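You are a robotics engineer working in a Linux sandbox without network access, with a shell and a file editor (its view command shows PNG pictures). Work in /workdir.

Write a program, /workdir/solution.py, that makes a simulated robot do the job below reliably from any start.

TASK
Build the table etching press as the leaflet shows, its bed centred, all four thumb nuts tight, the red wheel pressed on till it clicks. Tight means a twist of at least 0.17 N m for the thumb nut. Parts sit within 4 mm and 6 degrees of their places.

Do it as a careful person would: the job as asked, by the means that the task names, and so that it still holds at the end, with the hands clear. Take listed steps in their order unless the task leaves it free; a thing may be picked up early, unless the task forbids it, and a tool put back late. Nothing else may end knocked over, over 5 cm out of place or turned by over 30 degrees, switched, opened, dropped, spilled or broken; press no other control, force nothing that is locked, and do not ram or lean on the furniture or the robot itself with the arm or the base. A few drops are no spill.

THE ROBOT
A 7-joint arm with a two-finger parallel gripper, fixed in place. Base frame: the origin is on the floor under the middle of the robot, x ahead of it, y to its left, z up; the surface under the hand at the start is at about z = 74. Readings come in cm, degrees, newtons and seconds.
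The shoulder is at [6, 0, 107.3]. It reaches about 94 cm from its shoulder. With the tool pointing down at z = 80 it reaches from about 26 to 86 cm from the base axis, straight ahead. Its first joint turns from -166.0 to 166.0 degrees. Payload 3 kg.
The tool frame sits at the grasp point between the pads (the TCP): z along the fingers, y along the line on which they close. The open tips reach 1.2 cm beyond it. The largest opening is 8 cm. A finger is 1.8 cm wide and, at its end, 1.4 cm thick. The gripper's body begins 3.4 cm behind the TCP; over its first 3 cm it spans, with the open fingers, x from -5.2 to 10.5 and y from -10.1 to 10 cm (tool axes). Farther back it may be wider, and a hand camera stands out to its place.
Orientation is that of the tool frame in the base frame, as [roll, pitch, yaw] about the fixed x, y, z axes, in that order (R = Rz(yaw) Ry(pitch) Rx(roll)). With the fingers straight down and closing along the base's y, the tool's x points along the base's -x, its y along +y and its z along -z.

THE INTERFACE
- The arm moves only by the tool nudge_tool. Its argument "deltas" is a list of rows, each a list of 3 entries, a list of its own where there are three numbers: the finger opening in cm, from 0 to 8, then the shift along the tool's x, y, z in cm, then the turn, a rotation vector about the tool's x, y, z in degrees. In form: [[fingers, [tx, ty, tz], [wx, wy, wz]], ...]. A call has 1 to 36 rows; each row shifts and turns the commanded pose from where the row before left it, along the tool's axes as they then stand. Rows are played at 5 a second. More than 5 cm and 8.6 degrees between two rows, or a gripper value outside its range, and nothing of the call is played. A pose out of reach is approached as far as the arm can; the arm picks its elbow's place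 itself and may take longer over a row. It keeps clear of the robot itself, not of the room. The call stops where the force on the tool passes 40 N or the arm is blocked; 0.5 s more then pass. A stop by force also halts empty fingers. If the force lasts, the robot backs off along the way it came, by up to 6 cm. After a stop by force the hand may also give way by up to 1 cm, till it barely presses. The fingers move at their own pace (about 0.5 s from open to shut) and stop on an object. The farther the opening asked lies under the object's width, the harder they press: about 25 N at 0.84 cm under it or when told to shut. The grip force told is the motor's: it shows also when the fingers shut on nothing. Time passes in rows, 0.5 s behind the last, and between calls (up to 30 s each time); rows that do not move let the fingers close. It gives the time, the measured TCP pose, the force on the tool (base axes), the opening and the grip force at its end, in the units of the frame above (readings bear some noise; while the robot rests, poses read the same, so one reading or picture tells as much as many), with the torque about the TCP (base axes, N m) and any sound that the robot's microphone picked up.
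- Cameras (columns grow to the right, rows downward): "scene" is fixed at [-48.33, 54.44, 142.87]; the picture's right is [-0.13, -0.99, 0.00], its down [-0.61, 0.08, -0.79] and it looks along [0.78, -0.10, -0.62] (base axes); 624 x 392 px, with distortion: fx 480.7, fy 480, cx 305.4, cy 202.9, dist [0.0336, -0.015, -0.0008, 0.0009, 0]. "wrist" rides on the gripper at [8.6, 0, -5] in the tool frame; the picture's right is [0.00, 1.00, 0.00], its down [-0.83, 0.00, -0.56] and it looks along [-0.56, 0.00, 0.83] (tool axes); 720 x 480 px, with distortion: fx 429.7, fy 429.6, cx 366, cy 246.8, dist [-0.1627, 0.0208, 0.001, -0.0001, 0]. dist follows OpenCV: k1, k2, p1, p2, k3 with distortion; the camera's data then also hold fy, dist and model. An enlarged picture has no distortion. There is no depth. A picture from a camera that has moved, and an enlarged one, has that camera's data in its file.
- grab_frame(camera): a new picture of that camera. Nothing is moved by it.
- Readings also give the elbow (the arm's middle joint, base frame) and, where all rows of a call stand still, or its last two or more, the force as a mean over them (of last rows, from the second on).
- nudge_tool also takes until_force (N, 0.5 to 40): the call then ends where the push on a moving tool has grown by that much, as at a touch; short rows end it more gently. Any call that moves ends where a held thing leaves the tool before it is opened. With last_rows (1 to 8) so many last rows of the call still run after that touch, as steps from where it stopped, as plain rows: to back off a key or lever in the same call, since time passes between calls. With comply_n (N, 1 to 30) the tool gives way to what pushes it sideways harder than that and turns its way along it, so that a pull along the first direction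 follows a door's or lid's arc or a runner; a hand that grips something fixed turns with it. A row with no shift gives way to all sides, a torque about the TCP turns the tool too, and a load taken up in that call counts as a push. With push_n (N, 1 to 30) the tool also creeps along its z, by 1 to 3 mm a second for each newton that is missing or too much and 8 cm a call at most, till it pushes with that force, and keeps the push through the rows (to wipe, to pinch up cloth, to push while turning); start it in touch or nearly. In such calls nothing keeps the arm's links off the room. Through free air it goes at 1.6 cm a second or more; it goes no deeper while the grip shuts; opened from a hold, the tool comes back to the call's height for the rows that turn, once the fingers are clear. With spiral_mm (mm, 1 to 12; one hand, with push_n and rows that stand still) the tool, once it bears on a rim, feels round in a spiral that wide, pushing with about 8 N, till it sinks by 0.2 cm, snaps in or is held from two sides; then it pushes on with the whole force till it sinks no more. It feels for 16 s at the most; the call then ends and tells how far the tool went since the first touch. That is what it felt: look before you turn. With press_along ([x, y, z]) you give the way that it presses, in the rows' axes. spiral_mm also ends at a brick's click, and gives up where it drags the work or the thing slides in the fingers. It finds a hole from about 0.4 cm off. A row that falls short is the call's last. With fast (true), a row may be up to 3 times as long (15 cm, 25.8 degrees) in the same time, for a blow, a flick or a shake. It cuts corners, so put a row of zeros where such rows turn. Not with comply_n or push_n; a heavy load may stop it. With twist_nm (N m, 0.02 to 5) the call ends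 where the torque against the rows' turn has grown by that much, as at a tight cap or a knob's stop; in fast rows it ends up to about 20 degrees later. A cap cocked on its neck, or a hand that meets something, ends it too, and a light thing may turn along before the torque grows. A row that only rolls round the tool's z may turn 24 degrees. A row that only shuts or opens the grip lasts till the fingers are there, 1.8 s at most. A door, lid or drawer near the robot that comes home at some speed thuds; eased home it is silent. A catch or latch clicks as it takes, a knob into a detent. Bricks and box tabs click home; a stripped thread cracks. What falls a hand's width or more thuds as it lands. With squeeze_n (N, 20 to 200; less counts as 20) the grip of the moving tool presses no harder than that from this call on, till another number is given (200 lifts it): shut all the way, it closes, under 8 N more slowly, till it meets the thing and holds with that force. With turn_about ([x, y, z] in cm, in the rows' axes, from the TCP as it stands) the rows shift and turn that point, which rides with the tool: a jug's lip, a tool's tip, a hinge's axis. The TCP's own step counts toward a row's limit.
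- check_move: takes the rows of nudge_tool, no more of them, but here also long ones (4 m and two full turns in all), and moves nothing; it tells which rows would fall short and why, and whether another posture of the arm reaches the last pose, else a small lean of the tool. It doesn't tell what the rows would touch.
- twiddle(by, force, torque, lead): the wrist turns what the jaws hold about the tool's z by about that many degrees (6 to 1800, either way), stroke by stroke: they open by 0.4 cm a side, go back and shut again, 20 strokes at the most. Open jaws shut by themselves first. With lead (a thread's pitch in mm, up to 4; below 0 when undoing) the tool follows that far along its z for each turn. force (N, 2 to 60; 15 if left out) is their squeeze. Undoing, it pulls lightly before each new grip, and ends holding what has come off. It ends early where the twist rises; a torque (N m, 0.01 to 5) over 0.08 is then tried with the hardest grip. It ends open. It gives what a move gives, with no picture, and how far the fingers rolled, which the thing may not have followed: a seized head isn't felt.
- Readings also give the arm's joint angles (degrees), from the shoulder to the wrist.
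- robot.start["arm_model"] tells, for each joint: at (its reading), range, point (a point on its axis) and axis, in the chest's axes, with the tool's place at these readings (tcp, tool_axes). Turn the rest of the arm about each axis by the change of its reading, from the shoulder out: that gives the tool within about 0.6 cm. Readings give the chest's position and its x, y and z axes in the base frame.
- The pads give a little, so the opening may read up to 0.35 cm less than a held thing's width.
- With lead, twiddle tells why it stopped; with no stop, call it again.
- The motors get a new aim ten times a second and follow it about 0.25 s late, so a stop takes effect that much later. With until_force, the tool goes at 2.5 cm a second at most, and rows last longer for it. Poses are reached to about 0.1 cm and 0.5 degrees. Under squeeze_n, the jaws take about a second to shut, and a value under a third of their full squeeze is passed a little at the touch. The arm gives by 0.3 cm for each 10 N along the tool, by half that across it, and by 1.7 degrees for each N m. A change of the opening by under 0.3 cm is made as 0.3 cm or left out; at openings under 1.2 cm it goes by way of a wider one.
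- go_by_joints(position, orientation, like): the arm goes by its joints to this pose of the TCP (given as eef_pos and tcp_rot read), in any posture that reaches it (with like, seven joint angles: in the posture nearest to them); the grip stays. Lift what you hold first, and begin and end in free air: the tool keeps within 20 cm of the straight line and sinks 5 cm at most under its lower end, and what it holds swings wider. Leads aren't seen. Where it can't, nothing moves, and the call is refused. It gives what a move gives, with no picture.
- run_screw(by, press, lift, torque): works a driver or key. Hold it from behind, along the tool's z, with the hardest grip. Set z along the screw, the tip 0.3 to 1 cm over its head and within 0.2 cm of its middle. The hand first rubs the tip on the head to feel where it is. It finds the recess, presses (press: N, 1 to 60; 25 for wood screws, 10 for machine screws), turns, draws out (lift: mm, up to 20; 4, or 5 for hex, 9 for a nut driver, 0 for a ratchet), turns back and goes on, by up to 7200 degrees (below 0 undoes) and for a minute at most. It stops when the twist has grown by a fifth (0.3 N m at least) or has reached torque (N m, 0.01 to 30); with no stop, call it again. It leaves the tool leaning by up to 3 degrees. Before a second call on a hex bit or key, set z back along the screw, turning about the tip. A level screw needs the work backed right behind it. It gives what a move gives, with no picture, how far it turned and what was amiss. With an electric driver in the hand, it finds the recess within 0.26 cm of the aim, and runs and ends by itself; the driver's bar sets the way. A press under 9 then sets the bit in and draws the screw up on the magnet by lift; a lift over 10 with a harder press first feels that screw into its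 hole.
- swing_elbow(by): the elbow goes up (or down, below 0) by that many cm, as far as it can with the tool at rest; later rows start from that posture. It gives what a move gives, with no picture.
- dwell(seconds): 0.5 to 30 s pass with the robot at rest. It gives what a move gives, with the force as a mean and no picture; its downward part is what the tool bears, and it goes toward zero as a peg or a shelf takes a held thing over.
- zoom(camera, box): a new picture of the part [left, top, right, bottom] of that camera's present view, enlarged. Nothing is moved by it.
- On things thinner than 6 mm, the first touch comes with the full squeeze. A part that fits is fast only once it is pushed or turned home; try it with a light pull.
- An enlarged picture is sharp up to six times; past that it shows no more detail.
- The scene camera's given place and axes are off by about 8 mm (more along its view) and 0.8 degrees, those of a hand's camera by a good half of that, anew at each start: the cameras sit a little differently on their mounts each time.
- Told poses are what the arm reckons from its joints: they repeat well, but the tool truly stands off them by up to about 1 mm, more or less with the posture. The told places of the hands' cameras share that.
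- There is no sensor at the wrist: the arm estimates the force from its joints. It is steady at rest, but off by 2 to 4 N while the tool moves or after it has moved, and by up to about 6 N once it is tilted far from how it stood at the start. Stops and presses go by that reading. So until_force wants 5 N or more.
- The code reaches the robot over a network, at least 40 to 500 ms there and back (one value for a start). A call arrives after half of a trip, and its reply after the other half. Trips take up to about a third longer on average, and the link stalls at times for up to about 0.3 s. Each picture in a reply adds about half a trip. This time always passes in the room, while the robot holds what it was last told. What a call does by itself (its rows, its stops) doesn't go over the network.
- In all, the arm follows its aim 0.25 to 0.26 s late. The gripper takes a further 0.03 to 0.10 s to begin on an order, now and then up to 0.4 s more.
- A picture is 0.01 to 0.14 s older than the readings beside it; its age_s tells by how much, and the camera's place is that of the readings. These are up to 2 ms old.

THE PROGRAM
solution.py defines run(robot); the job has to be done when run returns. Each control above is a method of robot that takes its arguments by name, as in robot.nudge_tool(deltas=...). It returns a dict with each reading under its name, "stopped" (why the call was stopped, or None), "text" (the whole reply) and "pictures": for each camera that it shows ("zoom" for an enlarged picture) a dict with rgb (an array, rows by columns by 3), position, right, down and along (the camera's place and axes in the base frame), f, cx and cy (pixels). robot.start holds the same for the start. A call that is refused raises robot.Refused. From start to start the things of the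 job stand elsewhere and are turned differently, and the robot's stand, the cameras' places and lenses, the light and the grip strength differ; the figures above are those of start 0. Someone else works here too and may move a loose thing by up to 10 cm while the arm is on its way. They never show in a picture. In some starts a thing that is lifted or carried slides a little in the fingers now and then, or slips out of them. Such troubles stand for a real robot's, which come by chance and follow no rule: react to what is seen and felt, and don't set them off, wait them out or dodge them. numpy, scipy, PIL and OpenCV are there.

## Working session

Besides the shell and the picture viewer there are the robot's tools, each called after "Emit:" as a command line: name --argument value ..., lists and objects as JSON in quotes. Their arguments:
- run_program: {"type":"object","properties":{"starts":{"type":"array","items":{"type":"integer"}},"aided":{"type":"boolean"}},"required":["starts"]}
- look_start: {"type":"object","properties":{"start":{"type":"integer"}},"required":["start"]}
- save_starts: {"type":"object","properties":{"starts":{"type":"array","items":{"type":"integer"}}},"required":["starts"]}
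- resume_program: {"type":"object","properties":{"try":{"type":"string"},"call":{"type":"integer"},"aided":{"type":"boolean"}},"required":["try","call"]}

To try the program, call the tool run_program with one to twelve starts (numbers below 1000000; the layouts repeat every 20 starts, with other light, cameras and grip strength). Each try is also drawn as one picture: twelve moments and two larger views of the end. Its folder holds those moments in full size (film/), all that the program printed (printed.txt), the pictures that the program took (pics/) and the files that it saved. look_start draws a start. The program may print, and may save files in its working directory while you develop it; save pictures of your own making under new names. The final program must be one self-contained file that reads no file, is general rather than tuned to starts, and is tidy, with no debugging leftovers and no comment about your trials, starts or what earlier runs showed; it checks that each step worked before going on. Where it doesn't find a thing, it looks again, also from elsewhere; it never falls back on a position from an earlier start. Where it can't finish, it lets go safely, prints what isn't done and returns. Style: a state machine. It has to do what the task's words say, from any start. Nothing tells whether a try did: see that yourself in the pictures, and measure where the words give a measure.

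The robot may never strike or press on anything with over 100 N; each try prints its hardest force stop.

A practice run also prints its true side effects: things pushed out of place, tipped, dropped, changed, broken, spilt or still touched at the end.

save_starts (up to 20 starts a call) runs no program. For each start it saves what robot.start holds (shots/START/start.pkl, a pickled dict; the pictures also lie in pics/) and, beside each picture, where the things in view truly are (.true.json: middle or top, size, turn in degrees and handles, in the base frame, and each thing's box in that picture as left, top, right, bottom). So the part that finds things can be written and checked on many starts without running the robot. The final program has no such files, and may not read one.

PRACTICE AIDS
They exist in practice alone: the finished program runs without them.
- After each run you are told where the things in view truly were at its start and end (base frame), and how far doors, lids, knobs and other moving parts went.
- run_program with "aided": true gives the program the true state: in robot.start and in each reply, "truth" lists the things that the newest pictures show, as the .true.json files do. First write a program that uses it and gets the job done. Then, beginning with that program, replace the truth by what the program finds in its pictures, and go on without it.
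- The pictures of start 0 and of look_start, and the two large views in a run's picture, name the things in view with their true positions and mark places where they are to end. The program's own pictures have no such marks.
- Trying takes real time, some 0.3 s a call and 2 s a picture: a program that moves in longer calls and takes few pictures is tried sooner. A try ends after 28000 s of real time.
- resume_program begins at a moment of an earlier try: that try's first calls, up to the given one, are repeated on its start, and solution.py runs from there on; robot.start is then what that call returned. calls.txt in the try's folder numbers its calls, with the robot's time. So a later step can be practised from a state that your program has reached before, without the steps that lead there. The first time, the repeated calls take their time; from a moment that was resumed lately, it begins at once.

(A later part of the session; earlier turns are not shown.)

```bash
cd /workdir && cat src/30_arm.py src/40_kinds.py src/10_geom.py
```

```text
# ---------------------------------------------------------------------------
# The robot: its shape, its kinematics and its plain moves
# ---------------------------------------------------------------------------

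FINGERS_DOWN = spin(Y * 180)
CAMERA_SLANT = 34.2
CLEAR_HEIGHT = 13.0
PAD_MIDDLE = 0.3
CAMERA = shift(8.6, 0, -5) @ spin(Y * -CAMERA_SLANT) @ spin(Z * 90)
HAND = Solid([
    np.vstack([box((-1.9, 1.9), (-10.1, 10.1), (-3.5,)), box((-2.9, 2.9), (-10.4, 10.4), (-11,))]),
    box((-5.2, -2.4), (-2, 2), (-9.1, -4.8)),
    apply(CAMERA, box((-2.1, 2.1), (-1.3, 1.3), (-2.7, 0))),
    np.vstack([box((2.4,), (-0.8, 0.8), (-9.3, -8)), box((8.3,), (-0.8, 0.8), (-7.2, -5.9))]),
    lathe([(7.5, -11), (7.5, -15), (5.5, -20)], 8)], 0.6)
FINGER = Solid([
    np.vstack([box((-0.9, 0.9), (0, 1.45), (-0.6, 1.0)), box((-0.7, 0.7), (0, 1.45), (1.2,))]),
    np.vstack([box((-0.9, 0.9), (0.8, 1.6), (-0.6,)), box((-1.1, 1.1), (1.7, 2.65), (-2.3,))]),
    box((-1.1, 1.1), (1.2, 2.65), (-3.6, -2.3))], 0.2)
PAD_SIDE = Solid([box((0.87, 0.88), (-0.47, 0.47), (-0.55, 0.96))], 0.04)


def hand_bodies(tool, opening):
    """The hand's body and its two fingers as (solid, pose) pairs."""
    aside = shift(0, opening / 2, 0)
    return [(HAND, tool), (FINGER, tool @ aside), (FINGER, tool @ spin(Z * 180) @ aside)]


def pad_marks(view, tool, opening):
    """The pads' dark sides, which face the camera, as (view, solid, pose)."""
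    view.screens = []
    return [(view, PAD_SIDE, tool @ shift(0, side * (opening / 2 + 0.465), 0)) for side in (-1, 1)]


def too_close(first, second, margin):
    """Whether two (solid, pose) pairs come within a margin of each other."""
    if np.linalg.norm(first[1][:3, 3] - second[1][:3, 3]) > first[0].radius + second[0].radius + margin:
        return False
    for (solid, T), (other, other_T) in ((first, second), (second, first)):
        points = apply(inverse(T) @ other_T, other.skin)
        near = ((points > solid.corners.min(0) - margin) & (points < solid.corners.max(0) + margin)).all(axis=1)
        if near.any() and solid.distance(points[near]).min() < margin:
            return True
    return False


class Kinematics:
    def __init__(self, start, origin):
        model = start["arm_model"]
        chest = inverse(origin) @ pose(start["chest position"], np.array(start["chest axes"]).T)
        self.ahead = bearing_of(chest[:3, 0])
        self.zero, self.limits = np.array(model["at"]), np.array(model["range"])
        self.points, self.axes = apply(chest, model["point"]), unit(model["axis"]) @ chest[:3, :3].T
        self.tool = chest @ pose(model["tcp"], Rotation.from_matrix(np.array(model["tool_axes"]).T).as_matrix())

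    def forward(self, joints):
        """The tool's pose, and each joint's axis and place."""
        turns = Rotation.from_rotvec(self.axes * (joints - self.zero)[:, None], degrees=True).as_matrix()
        R, t, axes, points = np.eye(3), np.zeros(3), [], []
        for turn, axis, point in zip(turns, self.axes, self.points):
            axes.append(R @ axis)
            points.append(R @ point + t)
            t, R = t + R @ (point - turn @ point), R @ turn
        return pose(t, R) @ self.tool, np.array(axes), np.array(points)

    def follow(self, target, joints, margin=3):
        """Joint angles for a pose, near the given ones and with the same third joint, or None."""
        last = np.inf
        for round_ in range(40):
            tool, axes, points = self.forward(joints)
            error = np.r_[(target - tool)[:3, 3] / 30, np.radians(rotvec_of(target @ inverse(tool)))]
            size = np.linalg.norm(error)
            if size < 2e-3:
                return joints
            if round_ > 8 and size > 0.97 * last:
                break
            J = np.vstack([np.cross(axes, tool[:3, 3] - points).T / 30, axes.T]) * (1, 1, 0, 1, 1, 1, 1)
            step = np.degrees(J.T @ np.linalg.solve(J @ J.T + 1e-3 * np.eye(6), error))
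            low = np.maximum(self.limits[:, 0] + margin, (-360, -360, -360, 30 + margin, -360, -360, -360))
            joints = np.clip(joints + step * min(1, 35 / np.abs(step).max()), low, self.limits[:, 1] - margin)
            last = size
        return None

    def solve(self, target, margin=5):
        """Joint angles for a pose with the elbow up, or None."""
        wrist = apply(target, -21 * Z) - self.points[0]
        if np.linalg.norm(wrist) > 81:
            return None
        heading = bearing_of(wrist)
        middle = self.limits[6].mean()
        roll = (heading - bearing_of(target[:3, 1]) + 90 - middle + 180) % 360 + middle - 180
        waist = (heading - self.ahead + 180) % 360 - 180
        for swivel in (0, 35, -35, 65, -65):
            joints = self.follow(target, np.array([waist - swivel / 2, 20, swivel, 100, 0, 60, roll]), margin)
            if joints is not None:
                return joints
        return None


class Trouble(Exception):
    """A step did not go as planned."""


class Arm:
    """The robot's controls, with all poses in the axes of `origin`."""

    def __init__(self, robot):
        self.robot = robot
        self.reply = robot.start
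        self.asked_opening = min(robot.start["opening"], 8.0)
        self.mount_error = np.eye(4)
        self.lens = View(robot.start["pictures"]["wrist"])
        self.origin = self.aim = np.eye(4)
        self.move_origin(np.eye(4))

    def move_origin(self, origin):
        self.origin = self.origin @ origin
        self.aim = inverse(origin) @ self.aim
        self.kinematics = Kinematics(self.robot.start, self.origin)
        self.read(self.reply)

    def read(self, reply):
        """Take in a reply; gives why its call was stopped, or None."""
        self.reply = reply
        turn = Rotation.from_euler("xyz", reply["tcp_rot"], degrees=True).as_matrix()
        self.pose = inverse(self.origin) @ pose(reply["eef_pos"], turn)
        self.joints = np.array(reply["joint angles"], float)
        self.force = np.array(reply["ft_force"], float) @ self.origin[:3, :3]
        self.twist = np.array(reply["ft_torque"], float) @ turn[:, 2]
        self.opening = reply["opening"]
        self.heard = " ".join(line for line in reply["text"].splitlines() if line.startswith("heard"))
        distance, angle = gap(self.aim, self.pose)
        if reply["stopped"] or distance > 0.4 or angle > 1.5:
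            self.aim = self.pose
        return reply["stopped"]

    def rows_to(self, target, step):
        distance, angle = gap(self.aim, target)
        count = int(max(distance / step, angle / min(8.3, 4 * step))) + 1
        path = [blend(self.aim, target, k / count) for k in range(count + 1)]
        self.aim = target
        changes = [inverse(a) @ b for a, b in zip(path, path[1:])]
        return [[self.asked_opening, c[:3, 3].tolist(), rotvec_of(c).tolist()] for c in changes]

    def still_rows(self, count):
        return [[self.asked_opening, [0, 0, 0], [0, 0, 0]]] * count

    def play(self, rows, **options):
        for first in range(0, len(rows), 36):
            reply = self.robot.nudge_tool(deltas=rows[first:first + 36], **options)
            if reply["stopped"]:
                break
        return self.read(reply)

    def move(self, target, step=3.0, **options):
        start, way = self.aim, (target - self.aim)[:3, 3]
        stopped = self.play(self.rows_to(target, step), **options)
        if stopped and "row's line" in stopped:
            self.aim = blend(start, target, (self.pose - start)[:3, 3] @ way / (way @ way))
        return stopped

    def move_freely(self, target, step=3.0):
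        if self.move(target, step):
            raise Trouble(f"a move was stopped: {self.reply['stopped']}")

    def roll_rows(self, angle, step=23.9):
        count = int(abs(angle) / step) + 1
        self.aim = self.aim @ spin(Z * angle)
        return [[self.asked_opening, [0, 0, 0], [0, 0, angle / count]]] * count

    def set_fingers(self, opening):
        self.asked_opening = float(np.clip(opening, 0, 8))
        self.play(self.still_rows(3))

    def raised(self, tool, load=()):
        """The pose above `tool` at which the hand and its load (points in its axes) clear the press."""
        points = np.vstack([apply(T, solid.corners) for solid, T in hand_bodies(np.eye(4), 8)] + list(load))
        return pose(Z * max(0, CLEAR_HEIGHT - apply(tool, points)[:, 2].min())) @ tool

    def travel(self, target, load=()):
        """Go up, across by the joints in short legs, and down again."""
        if gap(self.aim, target)[0] < 3 and gap(self.aim, target)[1] < 20:
            return self.move_freely(target, 1.5)
        start, end = self.raised(self.aim, load), self.raised(target, load)
        if gap(start, self.aim)[0] > 0.3:
            self.move_freely(start)
        first, last = self.joints, self.kinematics.solve(end)
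        if last is None:
            raise Trouble("a pose is out of reach")
        legs = int(gap(start, end)[0] / 25) + 1
        for share in np.arange(1, legs + 1) / legs:
            joints = first + share * (last - first)
            place = blend(start, end, share)[:3, 3]
            self.aim = end if share == 1 else self.raised(pose(place, self.kinematics.forward(joints)[0][:3, :3]), load)
            told = self.origin @ self.aim
            angles = Rotation.from_matrix(told[:3, :3]).as_euler("xyz", degrees=True)
            if self.read(self.robot.go_by_joints(
                    position=told[:3, 3].tolist(), orientation=angles.tolist(), like=joints.tolist())):
                raise Trouble(f"a move was stopped: {self.reply['stopped']}")
        if gap(self.aim, target)[0] > 0.05:
            self.move_freely(target)

    def picture(self, points=None):
        """A wrist picture without distortion, enlarged round the given points if there are any."""
        self.lens.told = self.pose @ CAMERA
        self.lens.correct(self.mount_error)
        size = self.lens.size
        pixels = np.array([(0, 0), size]) if points is None else self.lens.project(points)
        half = size / 2 * np.clip((np.ptp(pixels, axis=0) / size).max(), 1 / 5, 1)
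        middle = np.clip((pixels.min(0) + pixels.max(0)) / 2, half, size - half)
        corners = np.round(np.r_[middle - half, middle + half]).astype(int).tolist()
        view = View(self.robot.zoom(camera="wrist", box=corners)["pictures"]["zoom"])
        view.told, view.screens = self.lens.told, hand_bodies(self.pose, self.opening)[1:]
        view.correct(self.mount_error)
        return view


# ---------------------------------------------------------------------------
# The kinds of parts: how each may lie, how it is gripped and where it goes
# ---------------------------------------------------------------------------

@dataclass(eq=False)
class Grip:
    tool: np.ndarray
    width: float
    cost: float


def grips(closing, width, pads, leans, cost=0.0, back=0.0):
    """Grips that close along a part's x or y, with the pads' middle at each of `pads`, less `back`
    along the fingers. The hand comes from above, leaning about the closing line by each of `leans`."""
    upright = pose(rotation=np.array([np.cross(closing, -Z), closing, -Z]).T)
    return [Grip(pose(pad) @ spin(closing * lean) @ upright @ spin(Z * flip) @ pose(-(PAD_MIDDLE + back) * Z),
                 width, cost)
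            for pad in pads for lean in leans for flip in (0, 180)]


def bearing_grips(height):
    return (grips(X, 2.06, [(0, 1.3, height)], ALL_ROUND)
            + grips(X, 2.06, [(0, 1.3, 0), (0, 1.3, -height)], ALL_ROUND, cost=0.6)
            + grips(Y, 3.38, [(0.7, 0, 0)], ALL_ROUND, cost=1.0))


def turns_about(axis, count):
    return [spin(axis * 360 * k / count) for k in range(count)]


@dataclass(eq=False)
class Kind:
    name: str
    solid: Solid
    colour: Callable
    seats: list          # where the parts of this kind end up
    ups: list            # (direction that may point up as it lies, range of yaws that differ)
    symmetries: list
    grips: list
    slide: float = 0.3   # how far it may slide home by itself where the hand cannot follow
    proud: float = 0.0   # how far from its seat it stops till it is screwed or pressed home
    play: tuple = (0.3, 0.3, 0.25)
    round: bool = False  # turned about its x
    sideways: bool = False

    @property
    def small(self):
        return self.solid.radius < 3.5

    @property
    def entry(self):
        """The way out of its seat."""
        return X if self.sideways else Z

    @property
    def hover(self):
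        """How far from its seat it is clear of the press."""
        return 11.5 - (self.seats[0] + self.solid.corners.min(axis=0)) @ self.entry

    def rests(self):
        """For each way in which it may lie, the turns in which it may then be found."""
        return [[spin(Z * yaw) @ swing(up, Z) for yaw in range(0, span, 15 if self.small else 4)]
                for up, span in self.ups]

    def settled(self, T):
        """The same pose; for a round part, the one with its z as far up as may be."""
        up = T[2, :3]
        return T @ spin(X * -np.degrees(np.arctan2(up[1], up[2]))) if self.round else T

    def nearest(self, T, other):
        """Of the poses that look the same as T, the one nearest to another."""
        return min((self.settled(T @ symmetry) for symmetry in self.symmetries), key=lambda S: gap(S, other)[1])

    def angle(self, T, other):
        """By how much two poses differ in what matters of their turn."""
        return angle_between(T[:3, 2], other[:3, 2]) if self.solid is NUT else gap(self.nearest(T, other), other)[1]


ALIKE, SURE = 0.35, 0.55
ALL_ROUND = range(0, 360, 10)
BEARING_UPS = [(Z, 180), (-Z, 180), (X, 360), (Y, 360)]
BRONZE_BEARINGS = Kind("bronze bearing", BRONZE, brassy, [(x, 0, 2.8) for x in SIDES], BEARING_UPS,
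                       turns_about(Z, 2), bearing_grips(0.6), slide=4.6)
ROLLS = [spin(X * angle) for angle in (0, 8, -8, 13, -13)]
DARK_ROLLER = Kind("dark roller", DRIVE_ROLLER, white, [(0, 0, 3.3)], [(Z, 360)], ROLLS,
                   grips(Y, 3.0, [(x, 0, 0) for x in (-1.3, 1.3)], (0, -10, 10)), round=True)
PRESS_BED = Kind("bed", BED, brown, [(0, 0, 6.1)], [(Z, 180)], turns_about(Z, 2),
                 grips(Y, 1.2, [(0, -9.4, 0.6)], (0,)), play=(0.4, 0.2, 0.25))
BRIGHT_ROLLER = Kind("bright roller", TOP_ROLLER, white, [(0, 0, 7.1)], [(Z, 180)],
                     [turn @ roll for turn in turns_about(Z, 2) for roll in ROLLS],
                     grips(Y, 3.0, [(0, 0, 0)], (0, -10, 10)), play=(0.13, 0.35, 0.25), round=True)
NYLON_BEARINGS = Kind("nylon bearing", NYLON, white, [(x, 0, 7.6) for x in SIDES], BEARING_UPS,
                      turns_about(Z, 2), bearing_grips(0.95), slide=1.4)
YOKES = Kind("yoke", YOKE, dark, [(x, 0, 9.4) for x in SIDES], [(Z, 180)],
             turns_about(Z, 2) + [spin(X * 180), spin(Y * 180)], grips(X, 1.8, [(0, 0, 0.68)], (0, -10, 10, -20, 20)))
THUMB_NUTS = Kind("thumb nut", NUT, gleaming, [(x, y, 10.5) for x, y in STUDS], [(Z, 30), (-Z, 30), (X, 360)],
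                  turns_about(Z, 12), grips(X, 2.415, [(0, 0, 0.25)], range(0, 181, 10), back=0.35), proud=0.7)
RED_WHEEL = Kind("wheel", WHEEL, red, [(9.85, 0, 3.3)], [(Z, 360), (X, 1), (-X, 1)], turns_about(X, 12),
                 grips(Y, 5.38, [(0.48, 0, 0)], range(-90, 91, 10)), proud=0.7, round=True, sideways=True)
KINDS = [BRONZE_BEARINGS, DARK_ROLLER, PRESS_BED, BRIGHT_ROLLER, NYLON_BEARINGS, YOKES, THUMB_NUTS, RED_WHEEL]


@dataclass(eq=False)
class Part:
    kind: Kind
    pose: np.ndarray
    views: list
    seat: tuple = None

    @property
    def body(self):
        return self.kind.solid, self.pose

    @property
    def place(self):
        return self.pose[:3, 3]


def colour_fits(view, kind, T):
    """Whether the part is as brassy in the picture as its kind; a nut may also glare white."""
    points = apply(T, 0.8 * kind.solid.skin)
    x, y = np.round(view.project(points[view.shows(points)])).astype(int).T
    if kind is THUMB_NUTS or not len(x):
        return True
    return (brassy(view.rgb[None, y, x]).mean() > 0.4) == (kind is BRONZE_BEARINGS)


def identify(views, kind, place, known=()):
    """The pose of a part near a place that best explains the views, or None if the last one lacks it."""
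    solid, guesses, groups = kind.solid, list(known), kind.rests()
    if kind.small:
        groups += [[spin(22 * axis) @ turn for turn in group for axis in lathe([(1, 0)], 6)] for group in groups]
    for group in groups:
        found = search(views[-1], solid, kind.colour, group, place, 1.6, 0.1 if kind.small else 0.15)
        guesses += [fit_pose(views[-1:], solid, T, narrowing(0.25, 0.06, 6))[0] for _, T in found[:3]]
    fits = [fit_pose(views, solid, T, narrowing(0.25, 0.05, 7))[0] for T in guesses]
    best = kind.settled(max(fits, key=lambda T: evidence(views, solid, T)))
    return best if likeness(views[-1], solid, best) > ALIKE and colour_fits(views[-1], kind, best) else None


import itertools
from dataclasses import dataclass
from typing import Callable

import cv2
import numpy as np
from scipy.spatial import ConvexHull
from scipy.spatial.transform import Rotation

# ---------------------------------------------------------------------------
# Geometry. Lengths are in cm, angles in degrees, poses are 4 x 4 matrices.
# ---------------------------------------------------------------------------

X, Y, Z = np.eye(3)


def unit(v):
    v = np.asarray(v, float)
    return v / np.maximum(np.linalg.norm(v, axis=-1, keepdims=True), 1e-12)


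def pose(position=(0, 0, 0), rotation=np.eye(3)):
    T = np.eye(4)
    T[:3, :3], T[:3, 3] = rotation, position
    return T


def shift(x, y, z):
    return pose((x, y, z))


def spin(rotvec):
    return pose(rotation=cv2.Rodrigues(np.radians(np.asarray(rotvec, float)))[0])


def inverse(T):
    return pose(-T[:3, :3].T @ T[:3, 3], T[:3, :3].T)


def apply(T, points):
    return np.asarray(points, float) @ T[:3, :3].T + T[:3, 3]


def rotvec_of(T):
    return Rotation.from_matrix(T[:3, :3]).as_rotvec(degrees=True)


def angle_between(a, b):
    return float(np.degrees(np.arccos(np.clip(unit(a) @ unit(b), -1, 1))))


def bearing_of(v):
    return float(np.degrees(np.arctan2(v[1], v[0])))


def swing(a, b):
    """The smallest turn that takes direction a to direction b."""
    axis = np.cross(a, b)
    if np.linalg.norm(axis) < 1e-9:
        axis = np.cross(a, np.eye(3)[np.abs(a).argmin()])
    return spin(unit(axis) * angle_between(a, b))


def turned_in_place(T, turn):
    return pose(T[:3, 3], turn[:3, :3] @ T[:3, :3])


def gap(A, B):
    """Distance and angle between two poses."""
    return np.linalg.norm(A[:3, 3] - B[:3, 3]), np.linalg.norm(rotvec_of(inverse(A) @ B))


def blend(A, B, share):
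    turn = spin(share * rotvec_of(inverse(A) @ B))
    return pose((1 - share) * A[:3, 3] + share * B[:3, 3], (A @ turn)[:3, :3])


def box(xs, ys, zs):
    return np.array(list(itertools.product(xs, ys, zs)), float)


def prism(xs, outline):
    """A (y, z) outline drawn out along x."""
    return np.array([(x, y, z) for x in xs for y, z in outline], float)


def lathe(profile, sides=24):
    """A (radius, z) profile turned about z."""
    angles = np.arange(sides) * 2 * np.pi / sides
    return np.array([(r * np.cos(a), r * np.sin(a), z) for r, z in profile for a in angles])


def mirrored(piece, xs=(1, -1), ys=(1, -1)):
    return [piece * (sx, sy, 1) for sx in xs for sy in ys]


class Solid:
    """A body made of convex pieces, with points spread over its edges and its skin.

    `rims` are the mouths of its holes; `tinted` are the pieces whose colour tells it apart.
    """

    def __init__(self, pieces, step, rims=(), tinted=None):
        self.pieces, self.tinted = pieces, tinted or pieces
        self.corners = np.vstack(pieces)
        self.radius = np.linalg.norm(self.corners, axis=1).max()
        hulls = [ConvexHull(piece) for piece in pieces]
        planes = [np.unique(hull.equations.round(6), axis=0) for hull in hulls]
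        self.planes = np.vstack(planes)
        self.first_plane = np.cumsum([0] + [len(p) for p in planes[:-1]])
        rows = []
        for index, hull in enumerate(hulls):
            edges = np.array(list(self._edge_points(hull, step)))
            others = np.delete(self._piece_distances(edges[:, :3]), index, axis=1)
            rows.append(edges[(others > 0.01).all(axis=1)])
        for centre, radius, facing in rims:
            for out in lathe([(1, 0)], 20):
                rows.append(np.r_[centre + radius * out, np.cross(Z, out), facing * Z, facing * Z, 1])
        rows = np.vstack(rows)
        self.points, self.tangents, self.left, self.right = np.split(rows[:, :12], 4, axis=1)
        self.sharp = rows[:, 12] > 0
        self.skin = np.vstack([self._skin_points(hull, 2 * step) for hull in hulls])

    @staticmethod
    def _edge_points(hull, step):
        for i, neighbours in enumerate(hull.neighbors):
            for k, j in enumerate(neighbours):
                left, right = hull.equations[i, :3], hull.equations[j, :3]
                if j < i or left @ right > 0.9999:
                    continue
                a, b = hull.points[np.delete(hull.simplices[i], k)]
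                count = max(1, round(np.linalg.norm(b - a) / step))
                for share in (np.arange(count) + 0.5) / count:
                    yield np.r_[a + share * (b - a), unit(b - a), left, right, left @ right < 0.83]

    @staticmethod
    def _skin_points(hull, step):
        points = []
        for a, b, c in hull.points[hull.simplices]:
            n = int(max(map(np.linalg.norm, (a - b, b - c, c - a))) / step) + 1
            points += [a + (b - a) * i / n + (c - a) * j / n for i in range(n + 1) for j in range(n + 1 - i)]
        points = np.array(points)
        return points[np.unique(np.round(points / step * 1.5), axis=0, return_index=True)[1]]

    def _piece_distances(self, points):
        return np.maximum.reduceat(points @ self.planes[:, :3].T + self.planes[:, 3], self.first_plane, axis=1)

    def distance(self, points):
        """A lower bound of each point's distance from the body; below 0 inside it."""
        return self._piece_distances(points).min(axis=1)

    def hides(self, points, eye, margin=-0.01):
        """Which points the body, grown by a margin, hides from the eye."""
        start = points @ self.planes[:, :3].T + self.planes[:, 3] - margin
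        rate = self.planes[:, :3] @ eye + self.planes[:, 3] - margin - start
        cross = -start / np.where(np.abs(rate) < 1e-9, 1e-9, rate)
        enter = np.maximum.reduceat(np.where(rate <= -1e-9, cross, 0), self.first_plane, axis=1)
        leave = np.minimum.reduceat(np.where(rate > -1e-9, cross, 1), self.first_plane, axis=1)
        return (np.maximum(enter, 0) < np.minimum(leave, 1)).any(axis=1)

    def seen_edges(self, eye):
        """Indices of the edge points that show as an edge from the eye."""
        rays = eye - self.points
        left, right = (self.left * rays).sum(1) > 0, (self.right * rays).sum(1) > 0
        index = np.flatnonzero((left != right) | (left & self.sharp))
        return index[~self.hides(self.points[index], eye)]
```

```bash
cd /workdir && cat src/50_bench.py src/60_plans.py
```

```text
# ---------------------------------------------------------------------------
# What lies where on the bench, and looking for it
# ---------------------------------------------------------------------------

def trespass(tool):
    """How far the hand reaches towards the leaflet behind the board or the cloths beside it."""
    x, y, z = apply(tool, HAND.corners).T
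    shirt = np.minimum.reduce([x - 38, y - 3, 4.5 - z])
    rag = np.minimum.reduce([-x - 35 - z / 2, y - 3 - z / 2, 10 - z])
    return max((y - 13.7 - 0.58 * z).max(), shirt.max(), rag.max(), 0)


def viewpoint(point, distance, bearing, slant):
    """The tool's pose from which the camera looks at a point along a bearing, so far off straight down."""
    camera_at_point = pose(point) @ spin(Z * bearing) @ spin(Y * (CAMERA_SLANT - slant)) @ FINGERS_DOWN
    return camera_at_point @ pose(-apply(CAMERA, Z * distance))


def around(points, margin):
    return (np.reshape(points, (-1, 1, 3)) + margin * np.vstack([np.eye(3), -np.eye(3)])).reshape(-1, 3)


def clearance(points, bodies):
    return np.min([solid.distance(apply(inverse(T), points)) for solid, T in bodies], axis=0)


class Bench:
    def __init__(self, arm):
        self.arm = arm
        self.frame = np.eye(4)
        self.parts = []
        self.dismissed = []  # (kind, place) where a close look showed no such part

    def bodies(self, but=None):
        return [(BENCH, np.eye(4)), (BOARD, self.frame), (CHOCKS, self.frame)] + self.things(but)

    def things(self, but=None):
        return [(FRAME, self.frame)] + [part.body for part in self.parts if part is not but]

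    def blocks(self, bodies, margin, but=None):
        return any(too_close(body, other, margin) for other in self.bodies(but) for body in bodies)

    def missing(self, kind):
        return len(kind.seats) - sum(part.kind is kind for part in self.parts)

    def picture_of(self, part, margin=1.5):
        view = self.arm.picture(around(apply(part.pose, part.kind.solid.corners), margin))
        view.screens += self.screens_near(part)
        return view

    def screens_near(self, part):
        return [(solid, T) for solid, T in self.things(part)
                if gap(T, part.pose)[0] < 1.5 * solid.radius + part.kind.solid.radius + 2]

    def track_frame(self, view):
        """Measure the frame anew in a view, since its board can slide on the bench."""
        screens = view.screens
        view.screens = hand_bodies(self.arm.pose, self.arm.opening)[1:] + [part.body for part in self.parts]

        def fitted(guess, spread):
            return fit_pose([view], FRAME, guess, narrowing(spread), ((spread, spread, 0.02), (0.001, 0.001, 1)))

        found, score = fitted(self.frame, 0.2)
        if score < 0.5:
            turns = [spin(Z * yaw) @ self.frame for yaw in range(-30, 31, 3)]
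            guesses = [pose(step) @ self.frame for step in box((-1, 0, 1), (-1, 0, 1), (0,))]
            guesses.append(search(view, FRAME, green, turns, self.frame[:3, 3], 12, 0.3)[0][1])
            found, score = max((fitted(guess, 0.4) for guess in guesses), key=lambda fit: fit[1])
        view.screens = screens
        if score > 0.4:
            found = pose(found[:3, 3]) @ spin(Z * bearing_of(found[:3, 0]))
            for part in self.parts:
                if part.seat:
                    part.pose = found @ inverse(self.frame) @ part.pose
            self.frame = found

    def go_to_first(self, tools):
        for tool in tools:
            if (trespass(tool) == 0 and self.arm.kinematics.solve(tool) is not None
                    and not self.blocks(hand_bodies(tool, self.arm.opening), 1.5)):
                return self.arm.travel(tool)
        raise Trouble("no viewpoint is in reach")

    def face(self, point, distance, bearing, slant):
        """Aim the camera at a point, as nearly in the given way as the arm can."""
        changes = sorted(itertools.product((0, 20, -20, 40, -40), (0, 10, -10, 20, 30)), key=np.linalg.norm)
        self.go_to_first(viewpoint(point, distance, bearing + turn, slant + tilt) for turn, tilt in changes)

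    def look_at(self, part, margin=2.5):
        """A picture of a part from where it is least hidden, and from another side than the last one."""
        solid, screens = part.kind.solid, self.screens_near(part)
        outward = bearing_of(part.place - self.arm.kinematics.points[0])
        choices = []
        for turn, slant in itertools.product(range(-135, 136, 27), (10, 22, 34, 46)):
            tool = viewpoint(part.place, 21 + 0.7 * solid.radius, outward + turn, slant)
            eye = (tool @ CAMERA)[:3, 3]
            points = apply(part.pose, solid.points[solid.seen_edges(apply(inverse(part.pose), eye))[::4]])
            hidden = np.zeros(len(points), bool)
            for screen, T in screens:
                hidden |= screen.hides(apply(inverse(T), points), apply(inverse(T), eye))
            apart = min([angle_between(eye - part.place, view.eye - part.place) for view in part.views[-2:]] + [45])
            choices.append((3 * hidden.mean() - apart / 30 + abs(turn) / 200 + abs(slant - 25) / 60, tool))
        self.go_to_first(tool for _, tool in sorted(choices, key=lambda choice: choice[0]))
        return self.picture_of(part, margin)

    def confirm(self, part):
        """Take a close look at a supposed part, and a second one if in doubt; gives whether it is there."""
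        part.views = []
        for _ in range(2):
            part.views.append(self.look_at(part))
            found = identify(part.views, part.kind, part.place, [part.pose])
            if found is None:
                return False
            part.pose = found
            if likeness(part.views[-1], part.kind.solid, found) > SURE:
                break
        return likeness(part.views[0], part.kind.solid, part.pose) > ALIKE

    def survey(self, stations, bearing, thorough):
        """Look round each station, along a bearing, for all parts that are missing."""
        tiles = []
        self.arm.set_fingers(8)
        for x, y in stations:
            self.face((x, y, 0), 42, bearing, 10)
            view = self.arm.picture()
            tiles += [(view, np.array([x + dx, y + dy, 1.2])) for dx in (-8, 8) for dy in (-11, 9)]
        for kind in sorted(KINDS, key=lambda kind: -kind.solid.radius):
            if self.missing(kind):
                turns = sum(kind.rests(), [])
                hits = [(score - self.doubt(kind, T[:3, 3]), T, view.eye) for view, middle in tiles
                        for score, T in search(view, kind.solid, kind.colour, turns, middle, 10.5, 0.2, peaks=3)
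                        if view.shows(around(T[:3, 3], 1)).all()]
                self.follow_up(kind, sorted(hits, key=lambda hit: -hit[0]), thorough)

    def doubt(self, kind, place):
        """What speaks against a hit: it lies on the leaflet or off the bench, or was looked at in vain."""
        in_vain = sum(other is kind and np.linalg.norm(place - spot) < 2 for other, spot in self.dismissed)
        return 0.12 * in_vain + (not -25 < place[1] < 16)

    def follow_up(self, kind, hits, thorough):
        """Take a close look at the best hits till all parts of a kind are found."""
        passed, looks = [], len(kind.seats) + 3
        for score, T, eye in hits:
            if score < 0.4 or not looks or not self.missing(kind):
                break
            if any(np.linalg.norm(T[:3, 3] - place) < 2 for place in passed):
                continue
            passed.append(T[:3, 3])
            part = Part(kind, pose(self.in_front(T[:3, 3], eye), T[:3, :3]), [])
            if self.is_known(part) or (part.place[2] > T[2, 3] and not thorough):
                continue
            looks -= 1
            if self.confirm(part) and not self.is_known(part) and self.is_borne(part):
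                self.parts.append(part)
            else:
                self.dismissed.append((kind, T[:3, 3]))

    def in_front(self, place, eye):
        """A place, drawn towards the eye till it is in front of the frame and the known parts."""
        line = place + np.arange(0, 14, 0.25)[:, None] * unit(eye - place)
        inside = np.flatnonzero(clearance(line[:-4], self.things()) < 0)
        return line[inside.max() + 4] if len(inside) else place

    def is_known(self, part):
        beside = [np.linalg.norm((other.place - part.place)[:2]) for other in self.parts if other.kind.small]
        return min(beside, default=9) < 1.5 or clearance([part.place], self.things())[0] < 0.1

    def is_borne(self, part):
        return abs(clearance(apply(part.pose, part.kind.solid.skin), self.bodies()).min()) < 0.7


# ---------------------------------------------------------------------------
# Planning: how to take a part, how to bring it to its seat, and where to put it down
# ---------------------------------------------------------------------------

RUN_UP = 7.0
RELEASE = 0.5
SPOTS = np.vstack([box(range(-28, 29, 2), range(-12, 5, 2), (0,)),
                   box((-40, -37, 37, 40), range(-15, -2, 3), (-BOARD_THICKNESS,))])


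def lean_of(tool):
    return angle_between(tool[:3, 2], -Z)


def awkwardness(tool):
    roll = abs(90 - angle_between(tool[:3, 1], Z))
    return lean_of(tool) / 40 + roll / 40 + 4 * trespass(tool)


def ways_down(kind, held, width):
    """(cost, tool pose) for standing a held part on a level top at the origin; cheapest the right way up."""
    ups = [(symmetry[:3, :3] @ up, angle_between(up, Z) / 90) for up, _ in kind.ups for symmetry in kind.symmetries]
    ways = []
    for pitch in range(-57, 58, 3):
        tool = spin(Y * pitch) @ FINGERS_DOWN @ pose(-held[:3, 3])
        tool = pose(-Z * apply(tool @ held, kind.solid.corners)[:, 2].min()) @ tool
        hand, *fingers = (apply(T, solid.corners)[:, 2].min() for solid, T in hand_bodies(tool, width + RELEASE))
        tilt, wrongness = min((angle_between((tool @ held)[2, :3], up), wrongness) for up, wrongness in ups)
        if hand > 0.4 and min(fingers) > 0.12 and tilt < 24:
            ways.append((wrongness + tilt / 40 + abs(pitch) / 200, tool))
    return sorted(ways, key=lambda way: way[0])


@dataclass
class Pick:
    tool: np.ndarray
    width: float
    opening: float
    held: np.ndarray     # the part's pose in the tool's axes
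    cost: float


@dataclass
class Fit:
    seated: np.ndarray   # the part's pose at the end
    tool: np.ndarray     # the tool's pose that goes with it
    entry: np.ndarray
    short: float         # how far from there the part has to be let go

    def tool_at(self, distance):
        return pose(distance * self.entry) @ self.tool


class Planner:
    def __init__(self, bench):
        self.bench = bench
        self.failed = []     # tool poses at which a grip came to nothing

    def reaches(self, *tools):
        return all(self.bench.arm.kinematics.solve(tool) is not None for tool in tools)

    def outward(self, place):
        return unit((place - self.bench.arm.kinematics.points[0]) * (1, 1, 0))

    def fit(self, part, seat, held, width, facing=None):
        """How a part that is held in a given way gets to its seat, the camera's side `facing`; or None."""
        kind, frame = part.kind, self.bench.frame
        entry = frame[:3, :3] @ kind.entry
        if facing is None:
            facing = entry if kind.sideways else -self.outward(frame[:3, 3])
        choices = [frame @ pose(seat) @ symmetry for symmetry in kind.symmetries]
        plans = [Fit(seated, seated @ inverse(held), entry, 0) for seated in choices]
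        for plan in sorted(plans, key=lambda plan: abs(plan.tool[2, 1]) - plan.tool[:3, 0] @ facing):
            if (angle_between(plan.tool[:3, 2], -entry - Z) > 25 or abs(plan.tool[2, 1]) > 0.3
                    or trespass(plan.tool) > 0.5):
                continue
            for plan.short in np.arange(0, kind.slide + 0.01, 0.15):
                if not self.bench.blocks(hand_bodies(plan.tool_at(plan.short), width + RELEASE), 0.12, part):
                    if self.reaches(plan.tool_at(plan.short), plan.tool_at(kind.hover)):
                        return plan
                    break
        return None

    def picks(self, part):
        """All ways to take a part, not yet checked for room."""
        choices, outward = [], self.outward(part.place)
        for symmetry, grip in itertools.product(part.kind.symmetries, part.kind.grips):
            held = inverse(symmetry @ grip.tool)
            tool = part.pose @ inverse(held)
            closing = tool[:3, 1]
            if tool[2, 2] > -0.45 or tool[2, 0] < -0.6 or abs(closing[2]) > 0.6:
                continue
            levelled = turned_in_place(tool, swing(closing, closing * (1, 1, 0)))
            slope = gap(tool, levelled)[1]
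            for share, lift in itertools.product((0, 0.5, 1) if slope > 5 else (1,), (0, 0.25)):
                eased = pose(lift * Z) @ blend(tool, levelled, share)
                cost = (grip.cost + awkwardness(eased) + share * slope / 12 + 2 * lift + lean_of(inverse(held)) / 40
                        + 0.8 * (part.kind.small and held[0, 3] < -0.5) + 0.3 * eased[:3, 0] @ outward
                        + 2 * (part.kind.sideways and held[0, 0] < 0)
                        + sum(np.less(gap(eased, failed), (1, 15)).all() for failed in self.failed))
                choices += [Pick(eased, grip.width, grip.width + spare, held, cost + extra)
                            for spare, extra in ((1.6, 0), (0.7, 0.5))]
        return choices

    def has_room(self, part, tool, opening, margin=0.13):
        way = [tool @ pose(-back * Z) for back in (0, 1, 2.5, 4.5, RUN_UP)] + [pose(up * Z) @ tool for up in (1.5, 4)]
        for step in way:
            hand, *fingers = hand_bodies(step, opening)
            if self.bench.blocks([hand], margin + 0.2, part) or self.bench.blocks(fingers, margin, part):
                return False
        return self.reaches(tool, way[4], self.bench.arm.raised(way[4]))

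    def pick(self, part, seat):
        """The best way to take a part, so that it can go straight to its seat or be put down better; or None."""
        picks, detours = self.picks(part), {}
        for pick in picks:
            key = pick.held.tobytes()
            if key not in detours:
                direct = self.fit(part, seat, pick.held, pick.width)
                detours[key] = 0 if direct else 3 + 10 * min(
                    (cost for cost, _ in ways_down(part.kind, pick.held, pick.width)), default=np.inf)
            pick.cost += detours[key]
        return next((pick for pick in sorted(picks, key=lambda pick: pick.cost)
                     if pick.cost < np.inf and self.has_room(part, pick.tool, pick.opening)), None)

    def resting(self, part, held, width):
        """The tool's pose for putting a held part down at a free spot nearby, or None."""
        solid, raised = part.kind.solid, SPOTS + 0.5 * Z
        obstacles = self.bench.bodies(part)[2:]
        crowding = (np.maximum(solid.radius + 2.5 - clearance(raised, obstacles), 0)
                    + 0.3 * np.maximum(11 - clearance(raised, [(FRAME, self.bench.frame)]), 0))
        spots = SPOTS[np.argsort(crowding + np.linalg.norm(SPOTS - part.place, axis=1) / 25)[:40]]
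        for (_, way), spot in itertools.product(ways_down(part.kind, held, width)[:3], spots):
            for turn in (0, 30, -30, 60, -60, 90, -90):
                tool = pose(spot) @ spin(Z * (bearing_of(self.outward(spot)) + turn)) @ way
                if (not trespass(tool) and not any(too_close((solid, tool @ held), other, 0.4) for other in obstacles)
                        and self.has_room(part, tool, width + RELEASE)):
                    return tool
        return None

    def push(self, part, distance):
        """The tool's pose with the shut fingers on top of a part, and how far of a distance they can go down."""
        top = part.place * (1, 1, 0) + Z * (apply(part.pose, part.kind.solid.corners)[:, 2].max() + 1.2)
        best = None, 0
        for turn in turns_about(Z, 4):
            tool = pose(top, (turn @ self.bench.frame @ FINGERS_DOWN)[:3, :3])
            for depth in np.arange(0, distance + 0.5, 0.2) if self.reaches(tool) else ():
                if self.bench.blocks(hand_bodies(pose(-depth * Z) @ tool, 0), 0.1, part):
                    break
                best = max(best, (tool, depth), key=lambda way: way[1])
        return best
```

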